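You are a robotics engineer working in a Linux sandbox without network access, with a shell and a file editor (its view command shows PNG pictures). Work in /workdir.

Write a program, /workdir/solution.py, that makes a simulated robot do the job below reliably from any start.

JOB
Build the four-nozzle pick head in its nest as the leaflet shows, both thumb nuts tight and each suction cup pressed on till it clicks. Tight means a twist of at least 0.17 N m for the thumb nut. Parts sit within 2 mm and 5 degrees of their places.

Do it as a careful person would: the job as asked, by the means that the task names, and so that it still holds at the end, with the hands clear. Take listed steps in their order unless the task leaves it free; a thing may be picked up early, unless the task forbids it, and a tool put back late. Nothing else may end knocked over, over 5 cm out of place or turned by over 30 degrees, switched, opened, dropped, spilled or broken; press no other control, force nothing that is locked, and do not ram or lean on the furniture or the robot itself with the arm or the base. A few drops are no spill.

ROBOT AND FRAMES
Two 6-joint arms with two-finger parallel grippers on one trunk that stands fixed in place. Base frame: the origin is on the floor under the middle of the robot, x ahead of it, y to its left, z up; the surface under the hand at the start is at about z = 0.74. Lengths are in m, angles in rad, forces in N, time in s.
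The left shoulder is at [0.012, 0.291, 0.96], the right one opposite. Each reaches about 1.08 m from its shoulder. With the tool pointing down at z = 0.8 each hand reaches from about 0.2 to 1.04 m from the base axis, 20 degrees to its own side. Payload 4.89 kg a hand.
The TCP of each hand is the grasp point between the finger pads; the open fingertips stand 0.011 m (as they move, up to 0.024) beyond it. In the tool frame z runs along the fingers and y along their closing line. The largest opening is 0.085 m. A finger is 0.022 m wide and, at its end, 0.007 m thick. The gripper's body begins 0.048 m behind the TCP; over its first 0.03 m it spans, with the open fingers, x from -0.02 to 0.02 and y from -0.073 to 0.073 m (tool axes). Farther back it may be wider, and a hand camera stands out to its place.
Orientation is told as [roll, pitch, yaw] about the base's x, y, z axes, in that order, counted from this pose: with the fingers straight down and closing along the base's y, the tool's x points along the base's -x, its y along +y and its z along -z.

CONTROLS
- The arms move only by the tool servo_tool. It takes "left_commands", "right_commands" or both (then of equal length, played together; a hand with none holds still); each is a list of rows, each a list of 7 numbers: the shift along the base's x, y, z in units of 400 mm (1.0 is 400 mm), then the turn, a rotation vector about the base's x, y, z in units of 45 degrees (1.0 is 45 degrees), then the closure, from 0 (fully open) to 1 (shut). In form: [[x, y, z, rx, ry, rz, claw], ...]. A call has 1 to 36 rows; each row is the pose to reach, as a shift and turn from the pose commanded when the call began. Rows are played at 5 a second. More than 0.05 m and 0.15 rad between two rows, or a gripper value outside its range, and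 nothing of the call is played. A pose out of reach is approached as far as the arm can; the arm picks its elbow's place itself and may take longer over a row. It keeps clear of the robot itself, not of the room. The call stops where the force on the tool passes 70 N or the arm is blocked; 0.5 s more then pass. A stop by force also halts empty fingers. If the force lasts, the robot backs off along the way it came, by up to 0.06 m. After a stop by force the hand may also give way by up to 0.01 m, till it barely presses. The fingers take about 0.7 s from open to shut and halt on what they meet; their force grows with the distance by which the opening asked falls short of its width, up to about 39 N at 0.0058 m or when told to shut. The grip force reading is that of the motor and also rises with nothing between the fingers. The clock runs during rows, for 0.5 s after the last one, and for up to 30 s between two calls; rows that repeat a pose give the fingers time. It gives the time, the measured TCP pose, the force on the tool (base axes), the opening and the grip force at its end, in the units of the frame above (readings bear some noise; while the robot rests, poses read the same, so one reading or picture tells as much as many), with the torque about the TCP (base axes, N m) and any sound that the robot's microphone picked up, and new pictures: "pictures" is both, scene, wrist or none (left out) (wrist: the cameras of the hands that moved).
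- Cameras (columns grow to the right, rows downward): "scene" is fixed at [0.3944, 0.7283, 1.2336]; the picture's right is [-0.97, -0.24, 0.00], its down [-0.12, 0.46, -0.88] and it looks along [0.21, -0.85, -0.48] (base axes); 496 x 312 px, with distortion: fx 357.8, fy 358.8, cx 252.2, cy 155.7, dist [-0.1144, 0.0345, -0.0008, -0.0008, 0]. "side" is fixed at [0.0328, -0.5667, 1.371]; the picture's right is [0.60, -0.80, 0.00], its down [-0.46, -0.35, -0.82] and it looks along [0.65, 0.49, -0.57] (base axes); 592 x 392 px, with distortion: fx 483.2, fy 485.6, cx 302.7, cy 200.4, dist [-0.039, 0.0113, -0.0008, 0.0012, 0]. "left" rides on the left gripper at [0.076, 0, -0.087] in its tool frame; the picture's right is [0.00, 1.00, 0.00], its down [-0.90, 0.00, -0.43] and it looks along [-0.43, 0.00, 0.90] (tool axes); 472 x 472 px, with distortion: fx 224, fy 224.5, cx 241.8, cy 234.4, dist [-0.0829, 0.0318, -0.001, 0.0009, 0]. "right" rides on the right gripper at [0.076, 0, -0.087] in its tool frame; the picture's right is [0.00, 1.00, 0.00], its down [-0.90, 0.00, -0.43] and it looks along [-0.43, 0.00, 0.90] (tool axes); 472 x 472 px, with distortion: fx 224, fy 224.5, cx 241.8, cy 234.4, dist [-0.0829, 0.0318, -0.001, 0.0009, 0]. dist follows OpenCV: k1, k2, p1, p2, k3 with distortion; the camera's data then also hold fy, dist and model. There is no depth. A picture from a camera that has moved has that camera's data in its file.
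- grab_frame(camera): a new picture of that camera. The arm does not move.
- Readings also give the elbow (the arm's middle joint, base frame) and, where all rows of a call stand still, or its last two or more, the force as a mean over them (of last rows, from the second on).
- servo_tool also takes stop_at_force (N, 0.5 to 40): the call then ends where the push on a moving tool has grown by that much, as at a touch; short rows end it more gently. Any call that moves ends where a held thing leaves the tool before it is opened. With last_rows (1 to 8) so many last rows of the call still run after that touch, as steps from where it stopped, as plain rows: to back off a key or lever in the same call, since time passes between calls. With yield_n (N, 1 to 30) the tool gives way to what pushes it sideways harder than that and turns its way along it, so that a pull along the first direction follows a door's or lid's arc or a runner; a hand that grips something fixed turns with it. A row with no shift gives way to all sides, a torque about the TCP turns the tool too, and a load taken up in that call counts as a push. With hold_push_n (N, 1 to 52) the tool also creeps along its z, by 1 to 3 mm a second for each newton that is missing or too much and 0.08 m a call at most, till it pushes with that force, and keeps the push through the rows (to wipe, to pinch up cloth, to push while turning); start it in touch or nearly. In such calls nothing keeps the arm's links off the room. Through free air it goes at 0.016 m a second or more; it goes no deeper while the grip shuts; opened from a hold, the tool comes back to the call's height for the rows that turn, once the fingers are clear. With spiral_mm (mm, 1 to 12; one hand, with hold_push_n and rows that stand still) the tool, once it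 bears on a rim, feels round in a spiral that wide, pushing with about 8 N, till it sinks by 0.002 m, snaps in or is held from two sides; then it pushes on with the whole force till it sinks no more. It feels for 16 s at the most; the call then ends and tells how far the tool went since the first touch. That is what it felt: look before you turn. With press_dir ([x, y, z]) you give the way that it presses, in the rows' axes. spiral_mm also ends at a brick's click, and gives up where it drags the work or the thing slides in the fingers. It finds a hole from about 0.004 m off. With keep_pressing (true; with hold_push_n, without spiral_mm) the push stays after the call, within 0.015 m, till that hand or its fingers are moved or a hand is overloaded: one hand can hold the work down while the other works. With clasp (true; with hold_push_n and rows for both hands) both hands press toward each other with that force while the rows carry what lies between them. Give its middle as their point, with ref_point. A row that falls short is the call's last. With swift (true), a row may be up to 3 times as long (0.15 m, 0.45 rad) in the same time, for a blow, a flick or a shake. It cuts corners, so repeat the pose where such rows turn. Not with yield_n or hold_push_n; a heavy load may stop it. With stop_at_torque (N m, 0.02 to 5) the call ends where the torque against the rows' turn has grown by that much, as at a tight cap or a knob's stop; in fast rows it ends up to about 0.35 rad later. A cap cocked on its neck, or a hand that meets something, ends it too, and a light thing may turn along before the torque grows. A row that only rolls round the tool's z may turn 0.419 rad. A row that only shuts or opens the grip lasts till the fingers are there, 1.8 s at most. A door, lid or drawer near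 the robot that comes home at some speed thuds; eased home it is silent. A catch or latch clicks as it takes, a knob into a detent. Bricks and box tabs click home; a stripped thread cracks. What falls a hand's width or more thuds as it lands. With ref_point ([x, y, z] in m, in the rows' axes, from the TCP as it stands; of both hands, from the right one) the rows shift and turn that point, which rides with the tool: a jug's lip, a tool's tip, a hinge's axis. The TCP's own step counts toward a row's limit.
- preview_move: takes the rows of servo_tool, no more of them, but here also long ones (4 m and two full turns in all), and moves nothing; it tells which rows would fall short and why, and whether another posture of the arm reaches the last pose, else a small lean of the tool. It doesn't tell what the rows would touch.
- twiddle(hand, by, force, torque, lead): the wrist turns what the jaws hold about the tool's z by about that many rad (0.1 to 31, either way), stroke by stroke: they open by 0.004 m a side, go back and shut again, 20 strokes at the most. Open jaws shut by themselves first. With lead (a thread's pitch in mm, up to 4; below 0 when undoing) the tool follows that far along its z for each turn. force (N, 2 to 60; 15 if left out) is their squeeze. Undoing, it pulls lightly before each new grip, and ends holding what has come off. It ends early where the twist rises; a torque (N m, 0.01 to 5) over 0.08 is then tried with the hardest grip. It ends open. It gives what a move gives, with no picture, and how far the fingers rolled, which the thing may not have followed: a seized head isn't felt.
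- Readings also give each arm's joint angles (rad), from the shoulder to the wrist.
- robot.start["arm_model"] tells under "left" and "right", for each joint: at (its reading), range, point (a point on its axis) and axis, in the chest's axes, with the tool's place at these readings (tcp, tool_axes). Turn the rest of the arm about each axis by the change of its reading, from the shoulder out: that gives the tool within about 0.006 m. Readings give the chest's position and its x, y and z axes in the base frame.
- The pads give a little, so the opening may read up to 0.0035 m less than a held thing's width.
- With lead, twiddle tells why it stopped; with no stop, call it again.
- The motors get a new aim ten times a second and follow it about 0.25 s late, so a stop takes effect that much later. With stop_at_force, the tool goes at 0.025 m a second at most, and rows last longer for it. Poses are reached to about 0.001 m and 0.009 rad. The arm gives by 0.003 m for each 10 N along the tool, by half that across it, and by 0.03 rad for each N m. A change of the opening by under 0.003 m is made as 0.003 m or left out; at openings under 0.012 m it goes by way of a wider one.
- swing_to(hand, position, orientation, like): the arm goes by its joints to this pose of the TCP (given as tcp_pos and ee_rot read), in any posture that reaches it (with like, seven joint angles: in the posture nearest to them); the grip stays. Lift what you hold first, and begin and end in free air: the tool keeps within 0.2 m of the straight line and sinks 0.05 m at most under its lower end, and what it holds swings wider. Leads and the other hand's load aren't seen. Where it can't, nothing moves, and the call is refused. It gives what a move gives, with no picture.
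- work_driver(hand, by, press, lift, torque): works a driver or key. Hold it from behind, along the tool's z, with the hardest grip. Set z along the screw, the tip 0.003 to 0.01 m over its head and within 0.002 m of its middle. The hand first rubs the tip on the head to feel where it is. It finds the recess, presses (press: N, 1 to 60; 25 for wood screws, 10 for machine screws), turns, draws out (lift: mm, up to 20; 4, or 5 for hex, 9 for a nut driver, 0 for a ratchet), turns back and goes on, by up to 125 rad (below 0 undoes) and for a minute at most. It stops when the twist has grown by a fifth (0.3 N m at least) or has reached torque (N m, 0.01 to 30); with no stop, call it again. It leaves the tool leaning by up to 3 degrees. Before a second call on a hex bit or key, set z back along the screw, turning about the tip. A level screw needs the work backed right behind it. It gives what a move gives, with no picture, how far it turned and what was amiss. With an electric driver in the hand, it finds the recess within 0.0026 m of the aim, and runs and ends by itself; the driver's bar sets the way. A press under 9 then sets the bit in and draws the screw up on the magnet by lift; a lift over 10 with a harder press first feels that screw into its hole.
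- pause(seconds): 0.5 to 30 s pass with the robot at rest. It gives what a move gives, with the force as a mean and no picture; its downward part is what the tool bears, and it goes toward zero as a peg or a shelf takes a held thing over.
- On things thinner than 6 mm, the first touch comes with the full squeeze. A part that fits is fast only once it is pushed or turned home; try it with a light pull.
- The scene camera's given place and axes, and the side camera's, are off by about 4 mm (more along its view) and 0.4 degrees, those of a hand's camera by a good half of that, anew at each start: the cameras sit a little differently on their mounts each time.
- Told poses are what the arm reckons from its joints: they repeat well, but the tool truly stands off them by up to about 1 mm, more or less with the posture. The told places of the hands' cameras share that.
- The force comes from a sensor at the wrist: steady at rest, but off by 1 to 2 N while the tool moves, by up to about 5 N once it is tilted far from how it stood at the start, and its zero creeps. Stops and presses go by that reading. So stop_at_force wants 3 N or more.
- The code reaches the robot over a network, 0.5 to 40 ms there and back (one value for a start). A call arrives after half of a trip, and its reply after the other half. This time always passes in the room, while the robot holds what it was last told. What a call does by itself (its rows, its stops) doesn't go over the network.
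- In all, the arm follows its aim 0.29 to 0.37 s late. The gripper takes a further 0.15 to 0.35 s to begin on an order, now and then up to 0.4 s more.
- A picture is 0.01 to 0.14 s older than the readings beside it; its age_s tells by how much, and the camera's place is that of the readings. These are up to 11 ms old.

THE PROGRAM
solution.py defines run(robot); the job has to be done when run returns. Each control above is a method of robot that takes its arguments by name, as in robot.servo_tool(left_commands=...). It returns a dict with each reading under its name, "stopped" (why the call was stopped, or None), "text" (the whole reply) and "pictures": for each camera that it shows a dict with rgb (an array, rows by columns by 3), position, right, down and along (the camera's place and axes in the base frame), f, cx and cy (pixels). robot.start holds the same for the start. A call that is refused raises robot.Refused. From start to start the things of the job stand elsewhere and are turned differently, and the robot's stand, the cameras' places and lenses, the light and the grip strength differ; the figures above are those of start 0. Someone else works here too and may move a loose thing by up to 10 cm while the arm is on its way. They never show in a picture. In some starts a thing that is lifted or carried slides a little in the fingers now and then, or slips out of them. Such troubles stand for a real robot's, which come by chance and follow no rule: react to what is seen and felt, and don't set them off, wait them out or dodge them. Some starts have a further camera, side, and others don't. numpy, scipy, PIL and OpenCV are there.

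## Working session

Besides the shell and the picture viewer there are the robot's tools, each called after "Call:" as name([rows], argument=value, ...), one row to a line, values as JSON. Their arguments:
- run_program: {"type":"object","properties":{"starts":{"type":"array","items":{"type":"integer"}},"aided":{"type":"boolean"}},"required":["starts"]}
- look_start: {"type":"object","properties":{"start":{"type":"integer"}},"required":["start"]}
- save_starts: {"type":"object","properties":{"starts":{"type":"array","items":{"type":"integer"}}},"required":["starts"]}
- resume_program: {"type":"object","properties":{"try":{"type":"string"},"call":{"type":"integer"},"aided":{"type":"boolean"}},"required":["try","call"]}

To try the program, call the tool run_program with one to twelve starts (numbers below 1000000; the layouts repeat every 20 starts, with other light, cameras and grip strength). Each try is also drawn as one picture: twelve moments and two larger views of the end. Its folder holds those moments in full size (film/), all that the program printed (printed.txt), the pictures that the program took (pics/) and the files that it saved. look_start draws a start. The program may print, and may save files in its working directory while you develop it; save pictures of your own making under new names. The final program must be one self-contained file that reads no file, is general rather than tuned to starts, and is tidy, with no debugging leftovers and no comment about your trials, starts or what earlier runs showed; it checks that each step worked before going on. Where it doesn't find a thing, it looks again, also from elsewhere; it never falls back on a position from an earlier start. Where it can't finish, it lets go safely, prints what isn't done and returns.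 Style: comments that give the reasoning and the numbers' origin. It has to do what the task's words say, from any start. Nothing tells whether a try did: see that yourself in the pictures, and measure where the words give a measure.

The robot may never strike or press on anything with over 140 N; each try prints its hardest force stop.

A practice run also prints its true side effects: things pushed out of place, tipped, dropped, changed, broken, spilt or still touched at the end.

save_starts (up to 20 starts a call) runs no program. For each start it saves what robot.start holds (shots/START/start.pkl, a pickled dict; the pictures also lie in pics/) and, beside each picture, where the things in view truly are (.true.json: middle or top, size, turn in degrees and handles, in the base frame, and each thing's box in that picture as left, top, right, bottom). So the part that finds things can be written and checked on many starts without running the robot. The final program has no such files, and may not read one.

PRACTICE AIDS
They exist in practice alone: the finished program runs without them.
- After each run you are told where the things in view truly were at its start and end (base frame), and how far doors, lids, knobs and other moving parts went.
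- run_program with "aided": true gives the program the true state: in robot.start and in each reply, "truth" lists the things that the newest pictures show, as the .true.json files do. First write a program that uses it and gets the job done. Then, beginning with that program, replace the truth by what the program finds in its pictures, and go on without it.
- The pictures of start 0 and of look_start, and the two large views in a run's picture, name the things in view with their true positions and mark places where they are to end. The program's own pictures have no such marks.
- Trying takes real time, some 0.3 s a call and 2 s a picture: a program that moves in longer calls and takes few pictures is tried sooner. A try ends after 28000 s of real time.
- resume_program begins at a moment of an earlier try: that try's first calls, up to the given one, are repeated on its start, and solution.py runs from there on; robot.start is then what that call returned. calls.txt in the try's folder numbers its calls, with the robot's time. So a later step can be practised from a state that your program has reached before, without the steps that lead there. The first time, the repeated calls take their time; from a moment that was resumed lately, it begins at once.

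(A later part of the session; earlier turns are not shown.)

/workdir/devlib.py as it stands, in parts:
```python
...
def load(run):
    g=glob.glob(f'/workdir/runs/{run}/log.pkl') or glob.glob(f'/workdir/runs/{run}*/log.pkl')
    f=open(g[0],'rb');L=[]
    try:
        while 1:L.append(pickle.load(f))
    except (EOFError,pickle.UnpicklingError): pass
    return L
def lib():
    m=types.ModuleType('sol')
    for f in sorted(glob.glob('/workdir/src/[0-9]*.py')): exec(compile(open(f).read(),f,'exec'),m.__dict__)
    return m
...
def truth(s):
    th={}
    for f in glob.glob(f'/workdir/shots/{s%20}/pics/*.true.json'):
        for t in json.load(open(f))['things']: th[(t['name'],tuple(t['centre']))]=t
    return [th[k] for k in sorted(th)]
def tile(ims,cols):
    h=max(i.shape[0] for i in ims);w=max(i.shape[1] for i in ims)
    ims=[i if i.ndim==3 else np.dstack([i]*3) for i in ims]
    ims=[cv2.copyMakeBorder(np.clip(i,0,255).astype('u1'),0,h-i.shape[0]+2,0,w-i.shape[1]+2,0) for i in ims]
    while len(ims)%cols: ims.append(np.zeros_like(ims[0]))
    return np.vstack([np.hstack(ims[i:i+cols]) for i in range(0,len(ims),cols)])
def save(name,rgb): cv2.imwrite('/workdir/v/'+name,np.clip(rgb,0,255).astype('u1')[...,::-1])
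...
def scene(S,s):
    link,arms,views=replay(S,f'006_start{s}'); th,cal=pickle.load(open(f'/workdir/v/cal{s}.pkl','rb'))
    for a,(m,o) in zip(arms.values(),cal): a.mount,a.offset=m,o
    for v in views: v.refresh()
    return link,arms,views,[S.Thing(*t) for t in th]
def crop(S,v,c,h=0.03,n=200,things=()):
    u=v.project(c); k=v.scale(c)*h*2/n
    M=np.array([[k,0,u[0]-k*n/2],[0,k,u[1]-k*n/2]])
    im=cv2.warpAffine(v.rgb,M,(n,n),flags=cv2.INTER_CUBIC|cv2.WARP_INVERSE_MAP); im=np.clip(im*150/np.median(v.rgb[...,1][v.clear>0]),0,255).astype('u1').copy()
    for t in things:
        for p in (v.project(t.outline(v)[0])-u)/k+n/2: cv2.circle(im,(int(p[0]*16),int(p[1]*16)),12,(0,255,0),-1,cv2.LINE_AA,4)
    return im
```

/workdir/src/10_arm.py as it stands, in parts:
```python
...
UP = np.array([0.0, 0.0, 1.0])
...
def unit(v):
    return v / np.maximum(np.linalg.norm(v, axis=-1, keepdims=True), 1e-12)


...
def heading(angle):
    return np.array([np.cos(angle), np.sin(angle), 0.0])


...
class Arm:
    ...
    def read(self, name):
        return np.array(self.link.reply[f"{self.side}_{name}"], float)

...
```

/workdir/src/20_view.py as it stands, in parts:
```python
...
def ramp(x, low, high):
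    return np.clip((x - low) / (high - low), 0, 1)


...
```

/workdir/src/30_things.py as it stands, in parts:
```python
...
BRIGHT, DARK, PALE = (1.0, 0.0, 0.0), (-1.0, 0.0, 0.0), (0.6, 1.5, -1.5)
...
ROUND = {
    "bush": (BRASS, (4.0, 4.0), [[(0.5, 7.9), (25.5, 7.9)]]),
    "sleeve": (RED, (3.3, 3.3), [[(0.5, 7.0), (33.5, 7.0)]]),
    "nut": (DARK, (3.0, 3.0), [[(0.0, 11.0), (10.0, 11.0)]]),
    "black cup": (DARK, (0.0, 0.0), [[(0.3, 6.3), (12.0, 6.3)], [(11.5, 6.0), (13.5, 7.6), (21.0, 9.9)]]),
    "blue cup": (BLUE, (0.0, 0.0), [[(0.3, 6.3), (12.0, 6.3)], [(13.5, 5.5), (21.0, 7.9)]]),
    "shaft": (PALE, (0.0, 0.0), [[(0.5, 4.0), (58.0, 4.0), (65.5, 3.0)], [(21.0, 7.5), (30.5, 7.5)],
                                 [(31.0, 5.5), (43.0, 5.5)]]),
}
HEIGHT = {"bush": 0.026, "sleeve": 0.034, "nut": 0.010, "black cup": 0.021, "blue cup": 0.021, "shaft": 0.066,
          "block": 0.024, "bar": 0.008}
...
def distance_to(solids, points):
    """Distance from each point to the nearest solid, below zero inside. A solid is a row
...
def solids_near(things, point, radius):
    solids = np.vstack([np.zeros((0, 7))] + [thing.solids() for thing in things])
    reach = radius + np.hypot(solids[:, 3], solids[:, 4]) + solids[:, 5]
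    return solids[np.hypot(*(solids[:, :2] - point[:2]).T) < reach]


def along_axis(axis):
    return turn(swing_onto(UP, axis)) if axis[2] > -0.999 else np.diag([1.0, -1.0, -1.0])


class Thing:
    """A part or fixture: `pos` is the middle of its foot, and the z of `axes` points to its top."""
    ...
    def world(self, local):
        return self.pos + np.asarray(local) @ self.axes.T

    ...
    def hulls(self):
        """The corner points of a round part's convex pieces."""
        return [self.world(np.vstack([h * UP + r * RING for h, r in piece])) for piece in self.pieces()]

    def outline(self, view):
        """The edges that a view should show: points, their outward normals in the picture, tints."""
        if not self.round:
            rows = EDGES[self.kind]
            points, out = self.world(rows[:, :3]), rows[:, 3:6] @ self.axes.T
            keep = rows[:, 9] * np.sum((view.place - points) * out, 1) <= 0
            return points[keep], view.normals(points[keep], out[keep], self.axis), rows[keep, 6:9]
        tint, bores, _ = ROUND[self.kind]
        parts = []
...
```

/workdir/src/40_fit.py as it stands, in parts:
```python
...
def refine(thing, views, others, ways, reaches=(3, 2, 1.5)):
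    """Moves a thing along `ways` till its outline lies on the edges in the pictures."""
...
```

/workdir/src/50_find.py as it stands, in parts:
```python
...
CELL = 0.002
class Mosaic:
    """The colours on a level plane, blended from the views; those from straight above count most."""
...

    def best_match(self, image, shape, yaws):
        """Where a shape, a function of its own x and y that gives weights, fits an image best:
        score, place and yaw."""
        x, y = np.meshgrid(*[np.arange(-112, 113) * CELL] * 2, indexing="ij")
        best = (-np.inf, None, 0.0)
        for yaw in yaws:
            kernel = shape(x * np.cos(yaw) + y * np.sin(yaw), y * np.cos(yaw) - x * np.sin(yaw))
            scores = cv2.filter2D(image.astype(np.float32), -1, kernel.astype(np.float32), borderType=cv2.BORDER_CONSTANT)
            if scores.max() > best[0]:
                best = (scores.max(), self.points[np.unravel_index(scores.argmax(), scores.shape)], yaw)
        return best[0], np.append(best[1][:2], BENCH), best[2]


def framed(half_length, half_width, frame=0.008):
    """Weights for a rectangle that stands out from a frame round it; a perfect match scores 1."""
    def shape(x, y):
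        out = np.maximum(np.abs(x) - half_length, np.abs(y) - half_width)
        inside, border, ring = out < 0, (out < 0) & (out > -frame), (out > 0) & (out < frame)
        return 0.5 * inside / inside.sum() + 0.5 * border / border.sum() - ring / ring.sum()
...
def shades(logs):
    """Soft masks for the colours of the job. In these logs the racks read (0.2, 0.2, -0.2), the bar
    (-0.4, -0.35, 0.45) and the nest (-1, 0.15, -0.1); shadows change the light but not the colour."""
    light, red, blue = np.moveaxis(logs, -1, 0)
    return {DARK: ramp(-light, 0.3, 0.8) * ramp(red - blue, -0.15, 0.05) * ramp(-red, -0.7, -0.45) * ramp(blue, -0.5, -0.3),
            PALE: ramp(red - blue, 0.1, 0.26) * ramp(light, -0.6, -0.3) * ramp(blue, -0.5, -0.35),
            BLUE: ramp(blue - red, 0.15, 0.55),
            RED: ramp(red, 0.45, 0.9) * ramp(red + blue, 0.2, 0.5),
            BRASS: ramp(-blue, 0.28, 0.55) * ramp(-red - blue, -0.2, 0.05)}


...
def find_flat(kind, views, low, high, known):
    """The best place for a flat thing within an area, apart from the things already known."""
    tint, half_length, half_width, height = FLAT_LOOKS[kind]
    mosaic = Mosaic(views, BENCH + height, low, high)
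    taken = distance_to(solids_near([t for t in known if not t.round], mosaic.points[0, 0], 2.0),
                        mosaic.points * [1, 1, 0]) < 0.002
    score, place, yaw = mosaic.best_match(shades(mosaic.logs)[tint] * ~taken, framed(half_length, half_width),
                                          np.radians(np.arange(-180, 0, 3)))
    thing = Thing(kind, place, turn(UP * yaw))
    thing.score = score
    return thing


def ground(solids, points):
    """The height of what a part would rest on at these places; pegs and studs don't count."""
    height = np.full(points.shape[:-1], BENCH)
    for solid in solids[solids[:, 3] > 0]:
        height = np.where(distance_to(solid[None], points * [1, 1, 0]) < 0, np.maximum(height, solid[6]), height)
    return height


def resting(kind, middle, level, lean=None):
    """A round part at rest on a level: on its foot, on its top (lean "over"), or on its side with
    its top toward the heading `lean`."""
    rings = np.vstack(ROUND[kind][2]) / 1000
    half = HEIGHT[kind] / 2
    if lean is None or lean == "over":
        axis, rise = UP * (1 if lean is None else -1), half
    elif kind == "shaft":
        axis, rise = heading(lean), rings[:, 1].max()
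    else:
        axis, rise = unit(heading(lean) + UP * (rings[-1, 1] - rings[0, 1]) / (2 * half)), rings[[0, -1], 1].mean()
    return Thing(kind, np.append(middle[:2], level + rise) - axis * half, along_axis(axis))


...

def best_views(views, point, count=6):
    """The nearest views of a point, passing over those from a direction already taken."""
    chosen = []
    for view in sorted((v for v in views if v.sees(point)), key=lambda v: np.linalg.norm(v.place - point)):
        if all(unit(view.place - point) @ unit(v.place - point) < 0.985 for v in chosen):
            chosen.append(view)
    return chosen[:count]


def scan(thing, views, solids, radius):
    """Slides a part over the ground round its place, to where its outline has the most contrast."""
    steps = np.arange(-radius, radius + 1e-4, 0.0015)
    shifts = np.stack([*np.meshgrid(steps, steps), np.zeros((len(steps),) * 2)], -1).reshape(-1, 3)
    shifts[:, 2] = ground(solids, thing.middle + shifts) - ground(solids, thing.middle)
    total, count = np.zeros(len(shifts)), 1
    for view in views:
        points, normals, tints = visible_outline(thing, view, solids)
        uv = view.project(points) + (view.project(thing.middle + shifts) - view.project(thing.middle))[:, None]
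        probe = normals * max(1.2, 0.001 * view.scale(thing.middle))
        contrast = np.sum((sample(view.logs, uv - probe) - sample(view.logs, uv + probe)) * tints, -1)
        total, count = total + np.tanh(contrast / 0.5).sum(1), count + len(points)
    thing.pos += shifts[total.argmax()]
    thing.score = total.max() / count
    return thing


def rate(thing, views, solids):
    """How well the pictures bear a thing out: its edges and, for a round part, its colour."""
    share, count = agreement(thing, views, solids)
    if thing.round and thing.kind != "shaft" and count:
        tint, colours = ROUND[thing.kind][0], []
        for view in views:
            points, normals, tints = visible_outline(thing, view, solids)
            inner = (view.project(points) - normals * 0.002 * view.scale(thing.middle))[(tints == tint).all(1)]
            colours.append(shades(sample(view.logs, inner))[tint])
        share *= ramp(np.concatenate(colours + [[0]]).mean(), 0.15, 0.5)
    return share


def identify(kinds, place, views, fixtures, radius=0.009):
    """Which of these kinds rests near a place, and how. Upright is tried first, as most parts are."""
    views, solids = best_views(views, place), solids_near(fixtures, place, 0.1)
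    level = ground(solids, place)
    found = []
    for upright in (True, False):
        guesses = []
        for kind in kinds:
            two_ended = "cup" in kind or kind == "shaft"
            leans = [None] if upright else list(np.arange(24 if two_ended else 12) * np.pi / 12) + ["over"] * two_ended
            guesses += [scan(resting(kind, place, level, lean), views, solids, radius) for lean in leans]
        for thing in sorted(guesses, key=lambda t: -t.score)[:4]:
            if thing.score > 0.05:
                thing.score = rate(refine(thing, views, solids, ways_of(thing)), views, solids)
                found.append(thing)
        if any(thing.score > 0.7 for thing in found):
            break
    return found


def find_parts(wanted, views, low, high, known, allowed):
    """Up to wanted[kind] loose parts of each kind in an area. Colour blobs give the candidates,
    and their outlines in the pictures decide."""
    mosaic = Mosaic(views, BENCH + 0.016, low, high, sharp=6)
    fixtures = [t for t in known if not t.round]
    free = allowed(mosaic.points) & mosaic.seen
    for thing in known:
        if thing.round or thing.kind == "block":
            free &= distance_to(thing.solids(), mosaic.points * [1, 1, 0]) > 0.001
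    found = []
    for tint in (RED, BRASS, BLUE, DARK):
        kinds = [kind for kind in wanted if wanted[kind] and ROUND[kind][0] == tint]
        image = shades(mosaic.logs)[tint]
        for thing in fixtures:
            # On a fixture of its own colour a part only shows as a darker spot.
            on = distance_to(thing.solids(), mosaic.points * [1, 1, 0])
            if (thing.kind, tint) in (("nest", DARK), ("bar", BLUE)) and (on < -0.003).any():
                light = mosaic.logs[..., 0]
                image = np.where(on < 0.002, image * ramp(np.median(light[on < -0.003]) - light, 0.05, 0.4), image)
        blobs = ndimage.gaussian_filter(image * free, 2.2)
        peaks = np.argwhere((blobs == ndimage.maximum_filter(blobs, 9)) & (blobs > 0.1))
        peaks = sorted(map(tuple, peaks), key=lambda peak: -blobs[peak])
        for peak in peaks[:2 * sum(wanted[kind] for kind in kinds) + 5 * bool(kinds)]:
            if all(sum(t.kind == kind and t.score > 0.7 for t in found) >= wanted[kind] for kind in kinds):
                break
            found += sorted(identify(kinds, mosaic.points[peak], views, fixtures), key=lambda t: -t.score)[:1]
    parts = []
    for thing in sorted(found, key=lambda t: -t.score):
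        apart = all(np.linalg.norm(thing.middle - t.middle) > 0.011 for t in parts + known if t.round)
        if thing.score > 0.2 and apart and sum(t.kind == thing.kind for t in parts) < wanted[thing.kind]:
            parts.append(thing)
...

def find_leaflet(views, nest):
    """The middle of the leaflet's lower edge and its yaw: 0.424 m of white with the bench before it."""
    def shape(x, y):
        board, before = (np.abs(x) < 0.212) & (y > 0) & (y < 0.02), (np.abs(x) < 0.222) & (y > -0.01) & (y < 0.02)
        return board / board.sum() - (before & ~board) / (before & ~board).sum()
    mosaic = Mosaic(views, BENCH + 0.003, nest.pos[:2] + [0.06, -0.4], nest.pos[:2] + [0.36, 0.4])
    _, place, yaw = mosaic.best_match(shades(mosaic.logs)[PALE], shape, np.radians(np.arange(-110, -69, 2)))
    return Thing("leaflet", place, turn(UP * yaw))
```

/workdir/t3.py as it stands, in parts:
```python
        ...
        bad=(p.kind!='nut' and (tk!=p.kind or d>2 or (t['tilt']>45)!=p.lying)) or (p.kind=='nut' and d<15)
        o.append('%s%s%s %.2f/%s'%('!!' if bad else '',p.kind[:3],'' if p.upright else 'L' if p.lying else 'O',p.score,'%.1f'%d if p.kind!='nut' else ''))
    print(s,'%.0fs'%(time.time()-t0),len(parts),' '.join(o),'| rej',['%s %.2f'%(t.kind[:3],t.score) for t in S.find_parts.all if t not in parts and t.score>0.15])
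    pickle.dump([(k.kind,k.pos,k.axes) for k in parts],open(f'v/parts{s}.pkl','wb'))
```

View /workdir/v/a.png

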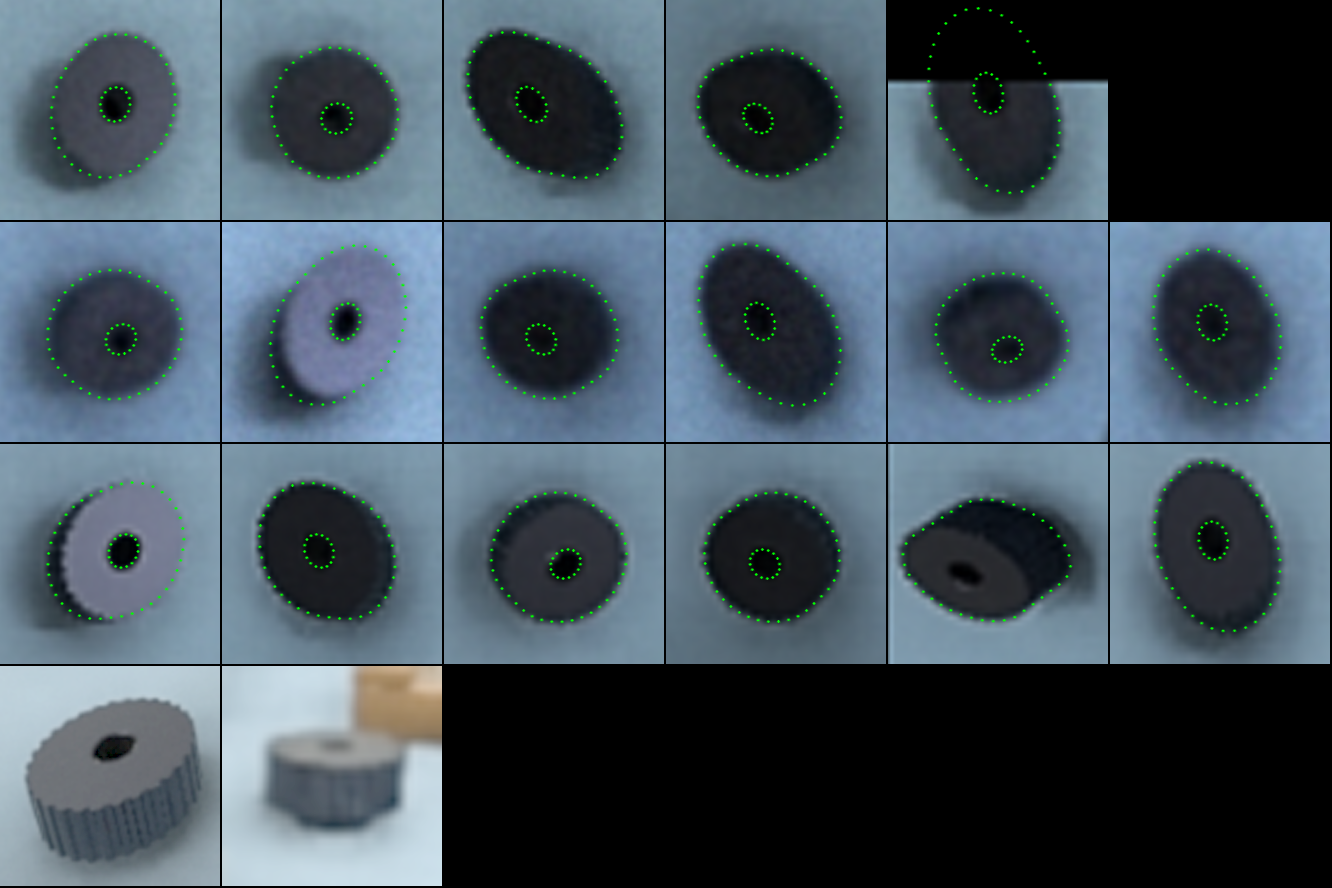

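```bash
cd /workdir && python3 - <<'EOF'
p='/workdir/src/30_things.py'; s=open(p).read()
s=s.replace('[[(0.0, 11.0), (10.0, 11.0)]]','[[(0.0, 7.0), (4.0, 7.0)], [(4.2, 12.1), (14.0, 12.1)]]').replace('"nut": 0.010','"nut": 0.014')
open(p,'w').write(s)
p='/workdir/src/50_find.py'; s=open(p).read()
s=s.replace('''        blobs = ndimage.gaussian_filter(image * free, 2.2)
        peaks = np.argwhere((blobs == ndimage.maximum_filter(blobs, 9)) & (blobs > 0.1))''','''        # What a 30 mm square of the colour explains is no small part.
        image = ndimage.gaussian_filter(image * free, 2.2)
        blobs = image - np.maximum(ndimage.grey_opening(image, 15), 0.5 * ndimage.gaussian_filter(image, 7))
        peaks = np.argwhere((blobs == ndimage.maximum_filter(blobs, 7)) & (blobs > 0.06))''')
s=s.replace('''        for peak in peaks[:2 * sum(wanted[kind] for kind in kinds) + 5 * bool(kinds)]:''','''        for peak in peaks[:30]:''')
s=s.replace('''    elif kind == "shaft":''','''    elif kind in ("shaft", "nut"):''').replace('''two_ended = "cup" in kind or kind == "shaft"''','''two_ended = kind not in ("bush", "sleeve")''')
open(p,'w').write(s)
EOF
sed -i 's/t.score>0.15\]/t.score>0.45]/' t3.py; export OMP_NUM_THREADS=1 OPENBLAS_NUM_THREADS=1; python3 t3.py 0 1 2 3 4 5 & python3 t3.py 6 8 11 14 15 16; wait
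```

```text
0 6s 12 bla 0.93/0.5 bla 0.90/0.5 blu 0.96/0.9 blu 0.91/0.5 busL 0.62/0.6 busL 0.59/1.0 !!busL 0.42/293.0 !!busL 0.38/256.7 nut 0.91/ nut 0.91/ sle 0.86/0.7 sle 0.77/0.3 | rej []
1 39s 12 bla 0.80/0.9 bla 0.65/0.7 blu 0.88/0.6 bluL 0.64/0.8 busL 0.85/0.5 bus 0.79/0.1 busL 0.79/0.5 bus 0.58/0.2 nut 0.93/ nut 0.81/ sle 0.80/0.5 sle 0.79/0.4 | rej ['bus 0.46']
2 6s 12 bla 0.96/0.6 blaL 0.86/0.7 blu 0.94/0.6 blu 0.92/0.6 bus 0.85/0.3 bus 0.83/0.2 bus 0.78/0.3 bus 0.62/0.1 nut 0.93/ nut 0.91/ sle 0.89/0.2 sle 0.88/0.4 | rej ['bus 0.59', 'bus 0.46', 'bus 0.47', 'bus 0.48']
3 6s 12 bla 0.82/0.9 bla 0.71/0.5 blu 0.93/0.9 blu 0.92/0.5 bus 0.79/0.4 busL 0.66/0.9 !!busL 0.50/191.2 !!busL 0.40/155.5 nut 0.85/ nut 0.85/ sleL 0.78/1.0 sle 0.76/0.4 | rej []
4 14s 12 bla 0.92/0.8 bla 0.90/0.7 blu 0.87/0.6 bluL 0.55/0.7 bus 0.81/0.1 bus 0.77/0.1 busL 0.73/0.3 bus 0.66/0.2 nut 0.87/ nut 0.80/ sle 0.76/0.7 sle 0.66/0.2 | rej ['bus 0.54']
5 7s 11 bla 0.96/0.5 bla 0.94/0.9 blu 0.96/0.8 blu 0.94/0.7 bus 0.84/0.8 bus 0.82/0.4 bus 0.81/0.3 bus 0.68/0.4 nut 0.95/ nut 0.92/ sleL 0.85/0.5 | rej ['sle 0.82', 'bus 0.47', 'bus 0.47']
6 24s 12 bla 0.97/0.8 bla 0.94/0.9 blu 0.97/0.7 blu 0.96/0.6 busL 0.88/0.4 bus 0.82/0.3 bus 0.78/0.3 bus 0.72/0.3 nut 0.92/ nut 0.62/ sle 0.92/0.1 sle 0.88/0.2 | rej []
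8 30s 12 bla 0.97/0.6 bla 0.87/0.7 blu 0.96/0.6 blu 0.95/0.8 bus 0.84/0.5 bus 0.81/0.4 busL 0.80/0.4 !!busL 0.62/225.3 nut 0.92/ nut 0.65/ sle 0.93/0.5 sle 0.90/0.5 | rej ['bus 0.54', 'bus 0.48', 'bus 0.45']
11 3s 12 bla 0.93/0.8 bla 0.93/0.5 blu 0.94/0.6 blu 0.93/0.8 bus 0.89/0.6 bus 0.82/0.4 bus 0.82/0.4 bus 0.78/0.3 nut 0.89/ nut 0.88/ sle 0.88/0.4 sle 0.85/0.3 | rej []
14 7s 12 bla 0.91/0.6 bla 0.78/0.5 blu 0.97/0.6 blu 0.92/0.5 bus 0.85/0.3 bus 0.80/0.3 busL 0.67/0.3 !!busL 0.61/313.1 nut 0.93/ nut 0.88/ sle 0.90/0.1 sle 0.88/0.8 | rej ['bus 0.46', 'bus 0.45']
15 32s 12 bla 0.95/1.0 bla 0.95/1.0 blu 0.94/1.1 bluL 0.73/0.7 busL 0.87/0.3 bus 0.84/0.9 bus 0.71/0.8 !!busL 0.58/129.9 nut 0.92/ nutL 0.59/ sle 0.89/0.6 sle 0.85/0.7 | rej ['bus 0.52', 'bus 0.48', 'bla 0.50']
16 25s 12 bla 0.93/0.5 bla 0.87/0.6 blu 0.93/0.5 blu 0.90/0.8 bus 0.77/0.5 bus 0.75/0.6 bus 0.75/0.5 bus 0.62/0.6 nut 0.87/ nut 0.40/ sle 0.79/0.5 sle 0.76/0.5 | rej ['bus 0.52', 'bla 0.47']
```

```bash
cd /workdir && cat > t2.py <<'EOF'
from devlib import *
S=lib(); ims=[]
for s in (15,16,6,8):
    link,arms,views,known=scene(S,s); known.pop()
    parts=[S.Thing(*t) for t in pickle.load(open(f'v/parts{s}.pkl','rb'))]
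    p=[p for p in parts if p.kind=='nut'][1]
    if s==16: p=S.Thing('nut',[0.61,-0.205,0.74])
    print(p.pos)
    ims+=([crop(S,v,p.middle,0.03,200,[p]) for v in S.best_views(views,p.middle,8)]+[np.zeros((2,2,3))]*8)[:8]
for s in (0,3,14):
    link,arms,views,known=scene(S,s); known.pop()
    parts=[S.Thing(*t) for t in pickle.load(open(f'v/parts{s}.pkl','rb'))]
    for t in truth(s):
        if 'bush' in t['name'] and min(np.linalg.norm(p.middle-t['centre']) for p in parts)>0.005:
            c=np.array(t['centre']); m=S.Mosaic(views,0.756,c[:2]-0.012,c[:2]+0.013,6)
            print(s,c,S.shades(m.logs)[S.BRASS].max(),m.logs[6,::2].round(2).tolist(),[(x.kind,round(x.score,2)) for x in S.identify(['bush'],c,views,known)])
    ims+=([crop(S,v,c,0.03,200) for v in S.best_views(views,c,8)]+[np.zeros((2,2,3))]*8)[:8]
save('a.png',tile(ims,8))
EOF
python3 t2.py
```

```text
[0.5712 0.0207 0.7521]
[ 0.61  -0.205  0.74 ]
[ 0.6138 -0.0883  0.75  ]
[0.6574 0.0439 0.75  ]
0 [ 0.446 -0.06   0.761] 0.63561064 [[-0.6899999976158142, -0.07000000029802322, 0.029999999329447746], [-1.1200000047683716, 0.05999999865889549, -0.18000000715255737], [-0.7599999904632568, 0.20999999344348907, -0.44999998807907104], [-0.4099999964237213, 0.18000000715255737, -0.3499999940395355], [-0.6299999952316284, 0.1599999964237213, -0.3400000035762787], [-0.7200000286102295, 0.05000000074505806, -0.23000000417232513], [-0.44999998807907104, -0.09000000357627869, 0.15000000596046448]] [('bush', np.float64(0.26)), ('bush', np.float64(0.05)), ('bush', np.float64(0.03)), ('bush', np.float64(0.01)), ('bush', np.float64(0.0))]
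0 [0.659 0.308 0.753] 1.0 [[-0.3199999928474426, 0.029999999329447746, -0.07000000029802322], [-0.3799999952316284, 0.12999999523162842, -0.23999999463558197], [-0.15000000596046448, 0.25, -0.44999998807907104], [-0.8899999856948853, 0.30000001192092896, -0.699999988079071], [-0.8299999833106995, 0.30000001192092896, -0.7599999904632568], [-0.10000000149011612, 0.2199999988079071, -0.3400000035762787], [-0.11999999731779099, 0.05999999865889549, -0.09000000357627869]] [('bush', np.float64(0.24)), ('bush', np.float64(0.08)), ('bush', np.float64(0.08)), ('bush', np.float64(0.08)), ('bush', np.float64(0.05))]
3 [0.549 0.372 0.753] 1.0 [[-0.33000001311302185, 0.03999999910593033, -0.11999999731779099], [-0.4300000071525574, 0.1599999964237213, -0.3199999928474426], [0.009999999776482582, 0.20999999344348907, -0.36000001430511475], [-0.699999988079071, 0.2800000011920929, -0.6299999952316284], [-0.7599999904632568, 0.30000001192092896, -0.6600000262260437], [-0.029999999329447746, 0.20000000298023224, -0.28999999165534973], [0.009999999776482582, 0.07000000029802322, -0.09000000357627869]] [('bush', np.float64(0.25)), ('bush', np.float64(0.11)), ('bush', np.float64(0.1)), ('bush', np.float64(0.13)), ('bush', np.float64(0.05))]
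3 [0.679 0.365 0.753] 1.0 [[-0.3199999928474426, 0.019999999552965164, -0.07999999821186066], [-0.4099999964237213, 0.10999999940395355, -0.2800000011920929], [-0.07000000029802322, 0.2199999988079071, -0.44999998807907104], [-0.9399999976158142, 0.30000001192092896, -0.6899999976158142], [-0.9200000166893005, 0.3100000023841858, -0.6800000071525574], [-0.03999999910593033, 0.20999999344348907, -0.36000001430511475], [-0.05000000074505806, 0.07000000029802322, -0.10000000149011612]] [('bush', np.float64(0.24)), ('bush', np.float64(0.04)), ('bush', np.float64(0.04)), ('bush', np.float64(0.08)), ('bush', np.float64(0.08))]
14 [0.715 0.364 0.753] 1.0 [[-0.3499999940395355, 0.029999999329447746, -0.07000000029802322], [-0.4399999976158142, 0.14000000059604645, -0.25999999046325684], [-0.009999999776482582, 0.25, -0.49000000953674316], [-0.8399999737739563, 0.3199999928474426, -0.5899999737739563], [-0.8100000023841858, 0.3199999928474426, -0.6600000262260437], [0.07999999821186066, 0.23000000417232513, -0.3700000047683716], [-0.11999999731779099, 0.05999999865889549, -0.07999999821186066]] [('bush', np.float64(0.46)), ('bush', np.float64(0.15)), ('bush', np.float64(0.15)), ('bush', np.float64(0.12)), ('bush', np.float64(0.15))]
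```

View /workdir/v/a.png

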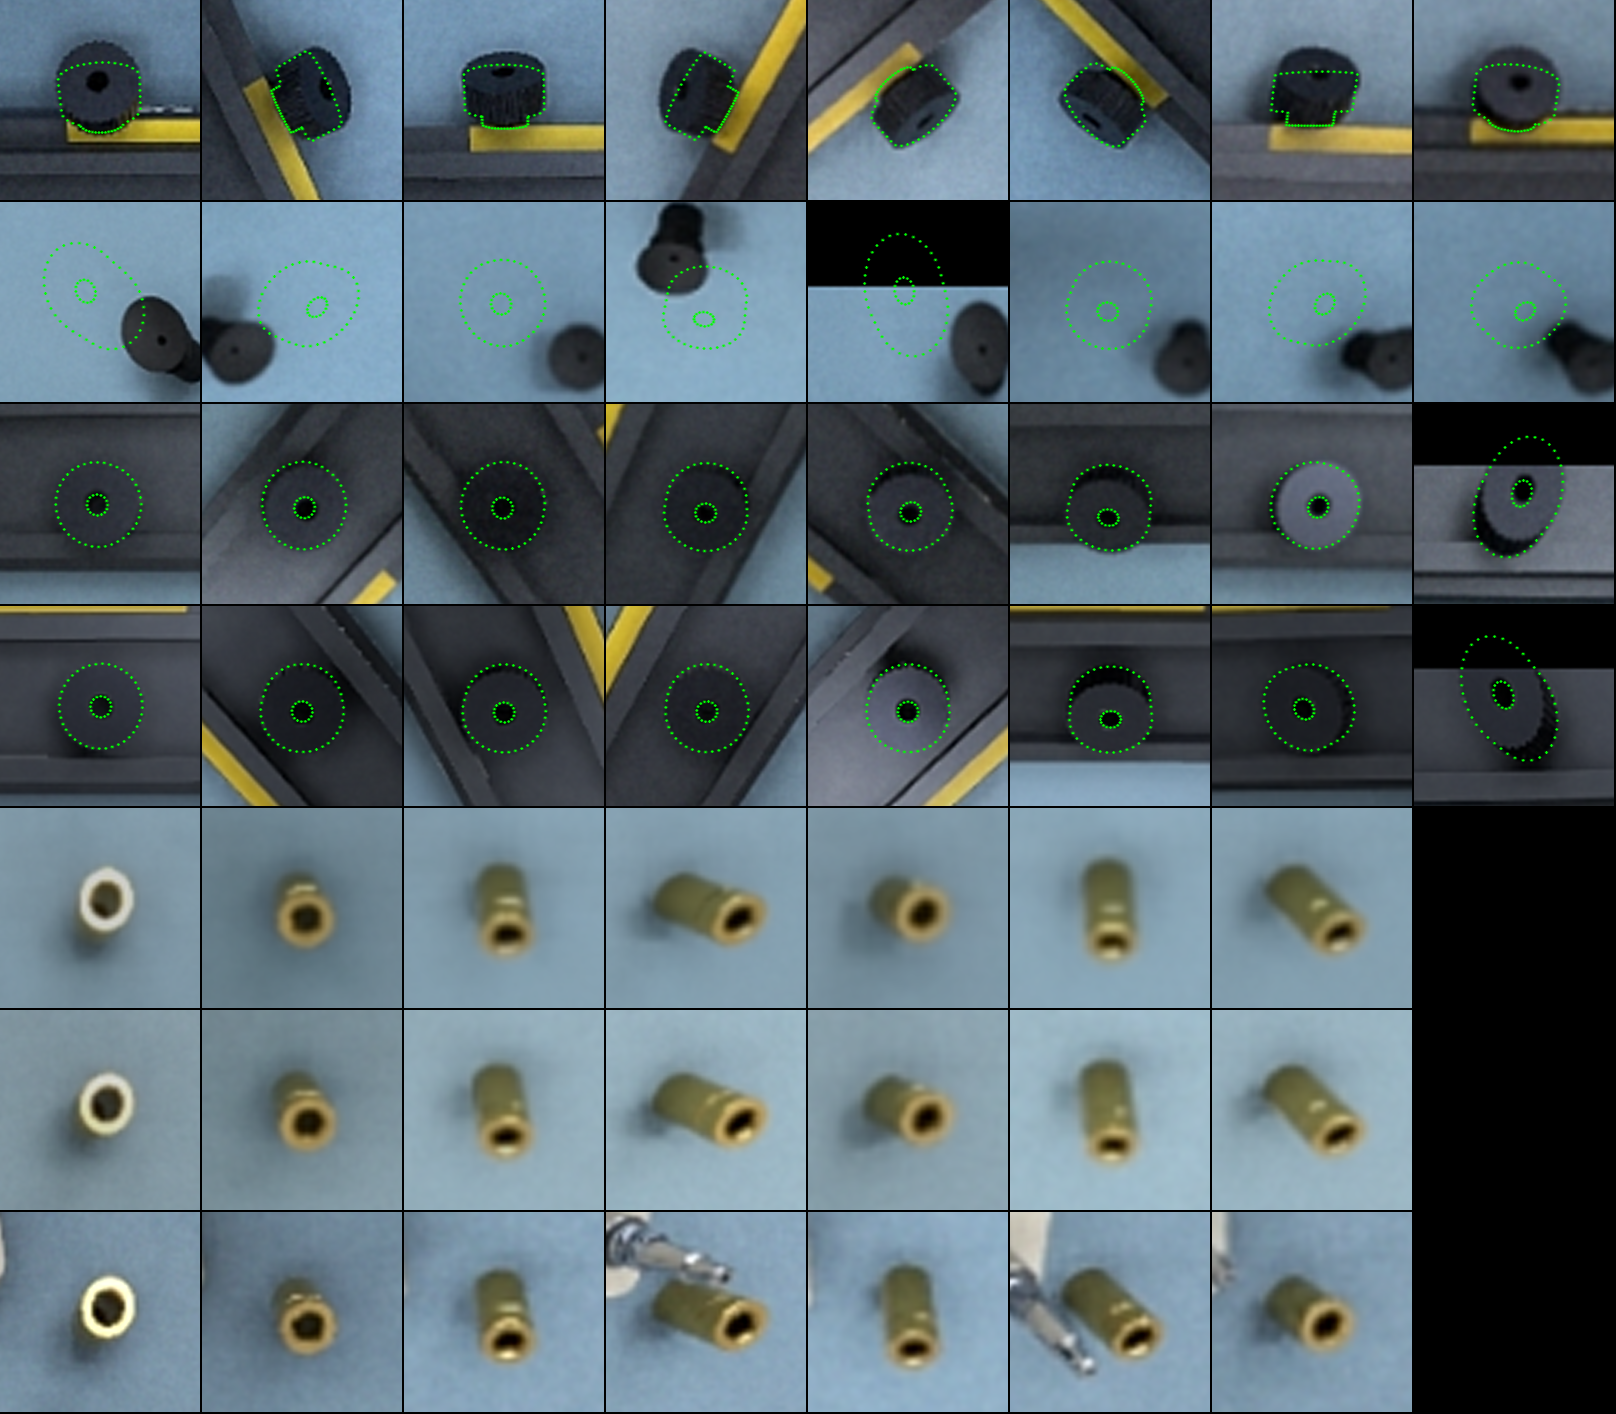

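```bash
cd /workdir && python3 - <<'EOF'
p='/workdir/src/50_find.py'; s=open(p).read()
s=s.replace("BRASS: ramp(-blue, 0.28, 0.55) * ramp(-red - blue, -0.2, 0.05)}","BRASS: ramp(-blue, 0.17, 0.3) * ramp(-red - blue, 0.0, 0.12) * ramp(red, 0.02, 0.08)}")
a=s.index('def resting('); b=s.index('def best_views(')
s=s[:a]+'''def resting(kind, middle, level, axis=UP):
    """A round part with its axis along `axis`, its middle over a place and its lowest point on a level."""
    thing = Thing(kind, np.append(middle[:2], 0.0) - axis * HEIGHT[kind] / 2, along_axis(axis))
    thing.pos[2] += level - thing.foothold()[2] * (abs(axis[2]) < 0.999) - (abs(axis[2]) >= 0.999) * min(
        thing.pos[2], thing.world(UP * HEIGHT[kind])[2])
    return thing


def fallen_axes(kind):
    """The ways a part can lie: cups slope from lip to body, and a nut may lean on an edge."""
    rings = np.vstack(ROUND[kind][2])
    slope = (rings[-1, 1] - rings[0, 1]) / (rings[-1, 0] - rings[0, 0]) * ("cup" in kind)
    if kind == "nut":
        return [unit(heading(a) + UP * rise) for a in np.arange(10) * np.pi / 5 for rise in (0.2, 0.7, 1.8)] + [-UP]
    if kind in ("bush", "sleeve"):
        return [heading(a) for a in np.arange(10) * np.pi / 10]
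    return [unit(heading(a) + UP * slope) for a in np.arange(20) * np.pi / 10] + [-UP]


def ways_of(thing):
    """Upright parts can only slide; one that has fallen may rest on an edge, so it is free."""
    if not thing.round:
        return FLAT
    if abs(thing.axis[2]) > 0.999:
        return SLIDE
    return np.vstack([SLIDE, RISE, np.hstack([np.zeros((2, 3)), 0.2 * thing.axes.T[:2]])])


'''+s[b:]
s=s.replace('''    thing.pos[2] += level - thing.foothold()[2] * (abs(axis[2]) < 0.999) - (abs(axis[2]) >= 0.999) * min(
        thing.pos[2], thing.world(UP * HEIGHT[kind])[2])
''','''    thing.pos[2] += level - thing.foothold()[2]
''')
s=s.replace('''    shifts[:, 2] = ground(solids, thing.middle + shifts) - ground(solids, thing.middle)
''','''    foothold = thing.foothold()
    shifts[:, 2] = ground(solids, foothold + shifts) - foothold[2]
''')
s=s.replace('''        share *= ramp(np.concatenate(colours + [[0]]).mean(), 0.15, 0.5)
''','''        share *= ramp(np.concatenate(colours + [[0]]).mean(), 0.15, 0.45)
''')
a=s.index('def identify('); b=s.index('def find_parts(')
s=s[:a]+'''SURE = 0.6          # parts rate 0.6 to 0.95 where they are, and other shapes below 0.5


def identify(kinds, place, views, fixtures, radius=0.009):
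    """The best guess at which of these kinds rests near a place, and how. Most stand upright."""
    views, solids = best_views(views, place), solids_near(fixtures, place, 0.1)
    best = Thing(kinds[0], place)
    for fallen in (False, True):
        guesses = [scan(resting(kind, place, ground(solids, place), axis), views[:4 if fallen else 6], solids, radius)
                   for kind in kinds for axis in (fallen_axes(kind) if fallen else [UP])]
        for thing in sorted(guesses, key=lambda t: -t.score)[:4]:
            if thing.score > 0.05:
                refine(thing, views, solids, ways_of(thing), (4, 3, 2, 2, 1.5) if fallen else (3, 2, 1.5))
                sunk = -distance_to(solids, np.vstack(thing.hulls())).min()
                thing.score = rate(thing, views, solids) * ramp(-sunk, -0.004, -0.0025)
                best = max(best, thing, key=lambda t: t.score)
        if best.score > SURE + 0.1 or max(t.score for t in guesses) < 0.04:
            break
    return best


'''+s[b:]
a=s.index('        for peak in peaks[:30]:'); b=s.index('def find_leaflet(')
s=s[:a]+'''        for peak in peaks[:24]:
            short = [kind for kind in kinds if sum(t.kind == kind and t.score > SURE for t in found) < wanted[kind]]
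            if short and all(np.linalg.norm((t.middle - mosaic.points[peak])[:2]) > 0.012 for t in found if t.score > SURE):
                found.append(identify(kinds, mosaic.points[peak], views, fixtures))
    parts = []
    for thing in sorted(found, key=lambda t: -t.score):
        apart = all(np.linalg.norm(thing.middle - t.middle) > 0.012 for t in parts + known if t.round)
        if thing.score > 0.3 and apart and sum(t.kind == thing.kind for t in parts) < wanted[thing.kind]:
            parts.append(thing)
    find_parts.all = found
    return parts


'''+s[b:]
s=s.replace("        for thing in fixtures:\n            # On","        for thing in fixtures if kinds else []:\n            # On")
s=s.replace('''        x, y = np.meshgrid(*[np.arange(-112, 113) * CELL] * 2, indexing="ij")
        best = (-np.inf, None, 0.0)
        for yaw in yaws:
            kernel = shape(x * np.cos(yaw) + y * np.sin(yaw), y * np.cos(yaw) - x * np.sin(yaw))
''','''        x, y = np.meshgrid(*[np.arange(-size, size + 1e-4, CELL, np.float32)] * 2, indexing="ij")
        best = (-np.inf, None, 0.0)
        for yaw in yaws:
            kernel = shape(x * np.cos(yaw) + y * np.sin(yaw), y * np.cos(yaw) - x * np.sin(yaw))
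''').replace('def best_match(self, image, shape, yaws):','def best_match(self, image, shape, size, yaws):')
s=s.replace('''framed(half_length, half_width),
                                          np.radians(np.arange(-180, 0, 3)))''','''framed(half_length, half_width),
                                          0.124, np.radians(np.arange(-180, 0, 3)))''').replace('[PALE], shape, np.radians','[PALE], shape, 0.224, np.radians')
open(p,'w').write(s)
p='/workdir/src/30_things.py'; s=open(p).read()
s=s.replace('''    def outline(self, view):''','''    def foothold(self):
        """The middle of where a round part touches the ground."""
        corners = np.vstack(self.hulls())
        return corners[corners[:, 2] < corners[:, 2].min() + 0.0004].mean(0) - UP * 0.0002

    def outline(self, view):''')
s=s.replace('[[(0.5, 7.9), (25.5, 7.9)]]','[[(0.2, 7.8), (25.8, 7.8)]]').replace('[[(0.5, 7.0), (33.5, 7.0)]]','[[(0.2, 6.9), (33.8, 6.9)]]').replace('(0.3, 6.3)','(0.2, 6.3)').replace('[(0.0, 7.0), (4.0','[(0.2, 7.0), (4.0').replace('(0.5, 4.0), (58','(0.2, 4.0), (58')
open(p,'w').write(s)
EOF
sed -i "s/'' if p.upright else 'L' if p.lying else 'O'/'' if p.axis[2]>.999 else '%d'%np.degrees(np.arccos(p.axis[2]))/" t3.py; export OMP_NUM_THREADS=1 OPENBLAS_NUM_THREADS=1; python3 t3.py 0 1 2 3 4 5 & python3 t3.py 6 8 11 14 15 16; wait
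```

```text
0 4s 12 bla 0.93/0.5 bla 0.89/0.5 blu 0.96/0.9 blu 0.91/0.5 bus 0.79/0.1 bus 0.71/0.2 bus89 0.63/0.9 bus91 0.62/0.5 nut 0.91/ nut 0.91/ sle 0.88/0.7 sle 0.80/0.2 | rej []
1 5s 12 bla 0.80/0.9 bla 0.65/0.7 blu 0.88/0.6 blu88 0.67/0.9 bus89 0.84/0.4 bus91 0.82/0.9 bus 0.80/0.1 bus 0.77/0.2 nut 0.93/ nut 0.81/ sle 0.82/0.5 sle 0.81/0.5 | rej []
2 3s 12 bla 0.95/0.6 bla79 0.86/0.9 blu 0.94/0.6 blu 0.93/0.6 bus 0.86/0.3 bus 0.86/0.1 bus 0.84/0.2 bus 0.78/0.3 nut 0.93/ nut 0.91/ sle 0.91/0.2 sle 0.90/0.4 | rej []
3 4s 12 bla 0.83/0.5 bla 0.82/1.0 blu 0.93/0.9 blu 0.92/0.5 bus 0.82/0.5 bus 0.80/0.4 bus 0.77/0.6 bus91 0.67/0.8 nut 0.85/ nut 0.85/ sle86 0.83/0.8 sle 0.78/0.3 | rej []
4 10s 12 bla 0.92/0.8 bla 0.90/0.7 blu 0.87/0.6 blu88 0.55/0.8 bus 0.85/0.2 bus 0.82/0.1 bus 0.80/0.1 bus93 0.77/0.3 nut 0.87/ nut 0.80/ sle 0.78/0.6 sle 0.67/0.3 | rej ['blu 0.49', 'blu 0.46', 'blu 0.49', 'blu 0.52', 'blu 0.51']
5 4s 12 bla 0.95/0.5 bla 0.93/0.9 blu 0.96/0.8 blu 0.94/0.7 bus 0.85/0.8 bus 0.83/0.5 bus 0.81/0.4 bus 0.80/0.3 nut 0.95/ nut 0.92/ sle 0.95/0.7 sle90 0.87/0.6 | rej []
6 4s 12 bla 0.97/0.8 bla 0.94/0.9 blu 0.97/0.7 blu 0.96/0.6 bus 0.89/0.3 bus90 0.87/0.5 bus 0.84/0.3 bus 0.79/0.3 nut 0.92/ nut8 0.73/ sle 0.93/0.1 sle 0.90/0.2 | rej []
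8 5s 12 bla 0.96/0.6 bla 0.87/0.7 blu 0.96/0.6 blu 0.95/0.8 bus 0.87/0.3 bus 0.84/0.5 bus 0.82/0.4 bus88 0.81/0.4 nut 0.92/ nut4 0.66/ sle 0.95/0.5 sle 0.91/0.5 | rej ['blu 0.45']
11 2s 12 bla 0.93/0.8 bla 0.92/0.5 blu 0.94/0.6 blu 0.93/0.8 bus 0.89/0.6 bus 0.83/0.5 bus 0.83/0.4 bus 0.82/0.3 nut 0.92/ nut 0.88/ sle 0.89/0.4 sle 0.86/0.4 | rej []
14 3s 12 bla 0.91/0.6 bla 0.78/0.5 blu 0.97/0.6 blu 0.92/0.5 bus 0.85/0.3 bus 0.80/0.3 bus 0.79/0.4 bus89 0.70/0.4 nut 0.93/ nut 0.88/ sle 0.91/0.2 sle 0.89/0.8 | rej []
15 5s 12 bla 0.95/1.0 bla 0.95/1.0 blu 0.94/1.1 blu85 0.74/0.8 bus90 0.90/0.5 bus 0.84/0.8 bus 0.84/0.7 bus 0.84/0.8 nut 0.92/ nut46 0.89/ sle 0.90/0.6 sle 0.87/0.7 | rej []
16 15s 12 bla 0.93/0.5 bla 0.87/0.7 blu 0.93/0.5 blu 0.89/0.8 bus 0.84/0.5 bus 0.82/0.5 bus 0.78/0.6 bus 0.75/0.6 nut 0.87/ nut47 0.55/ sle 0.80/0.5 sle 0.77/0.5 | rej []
```

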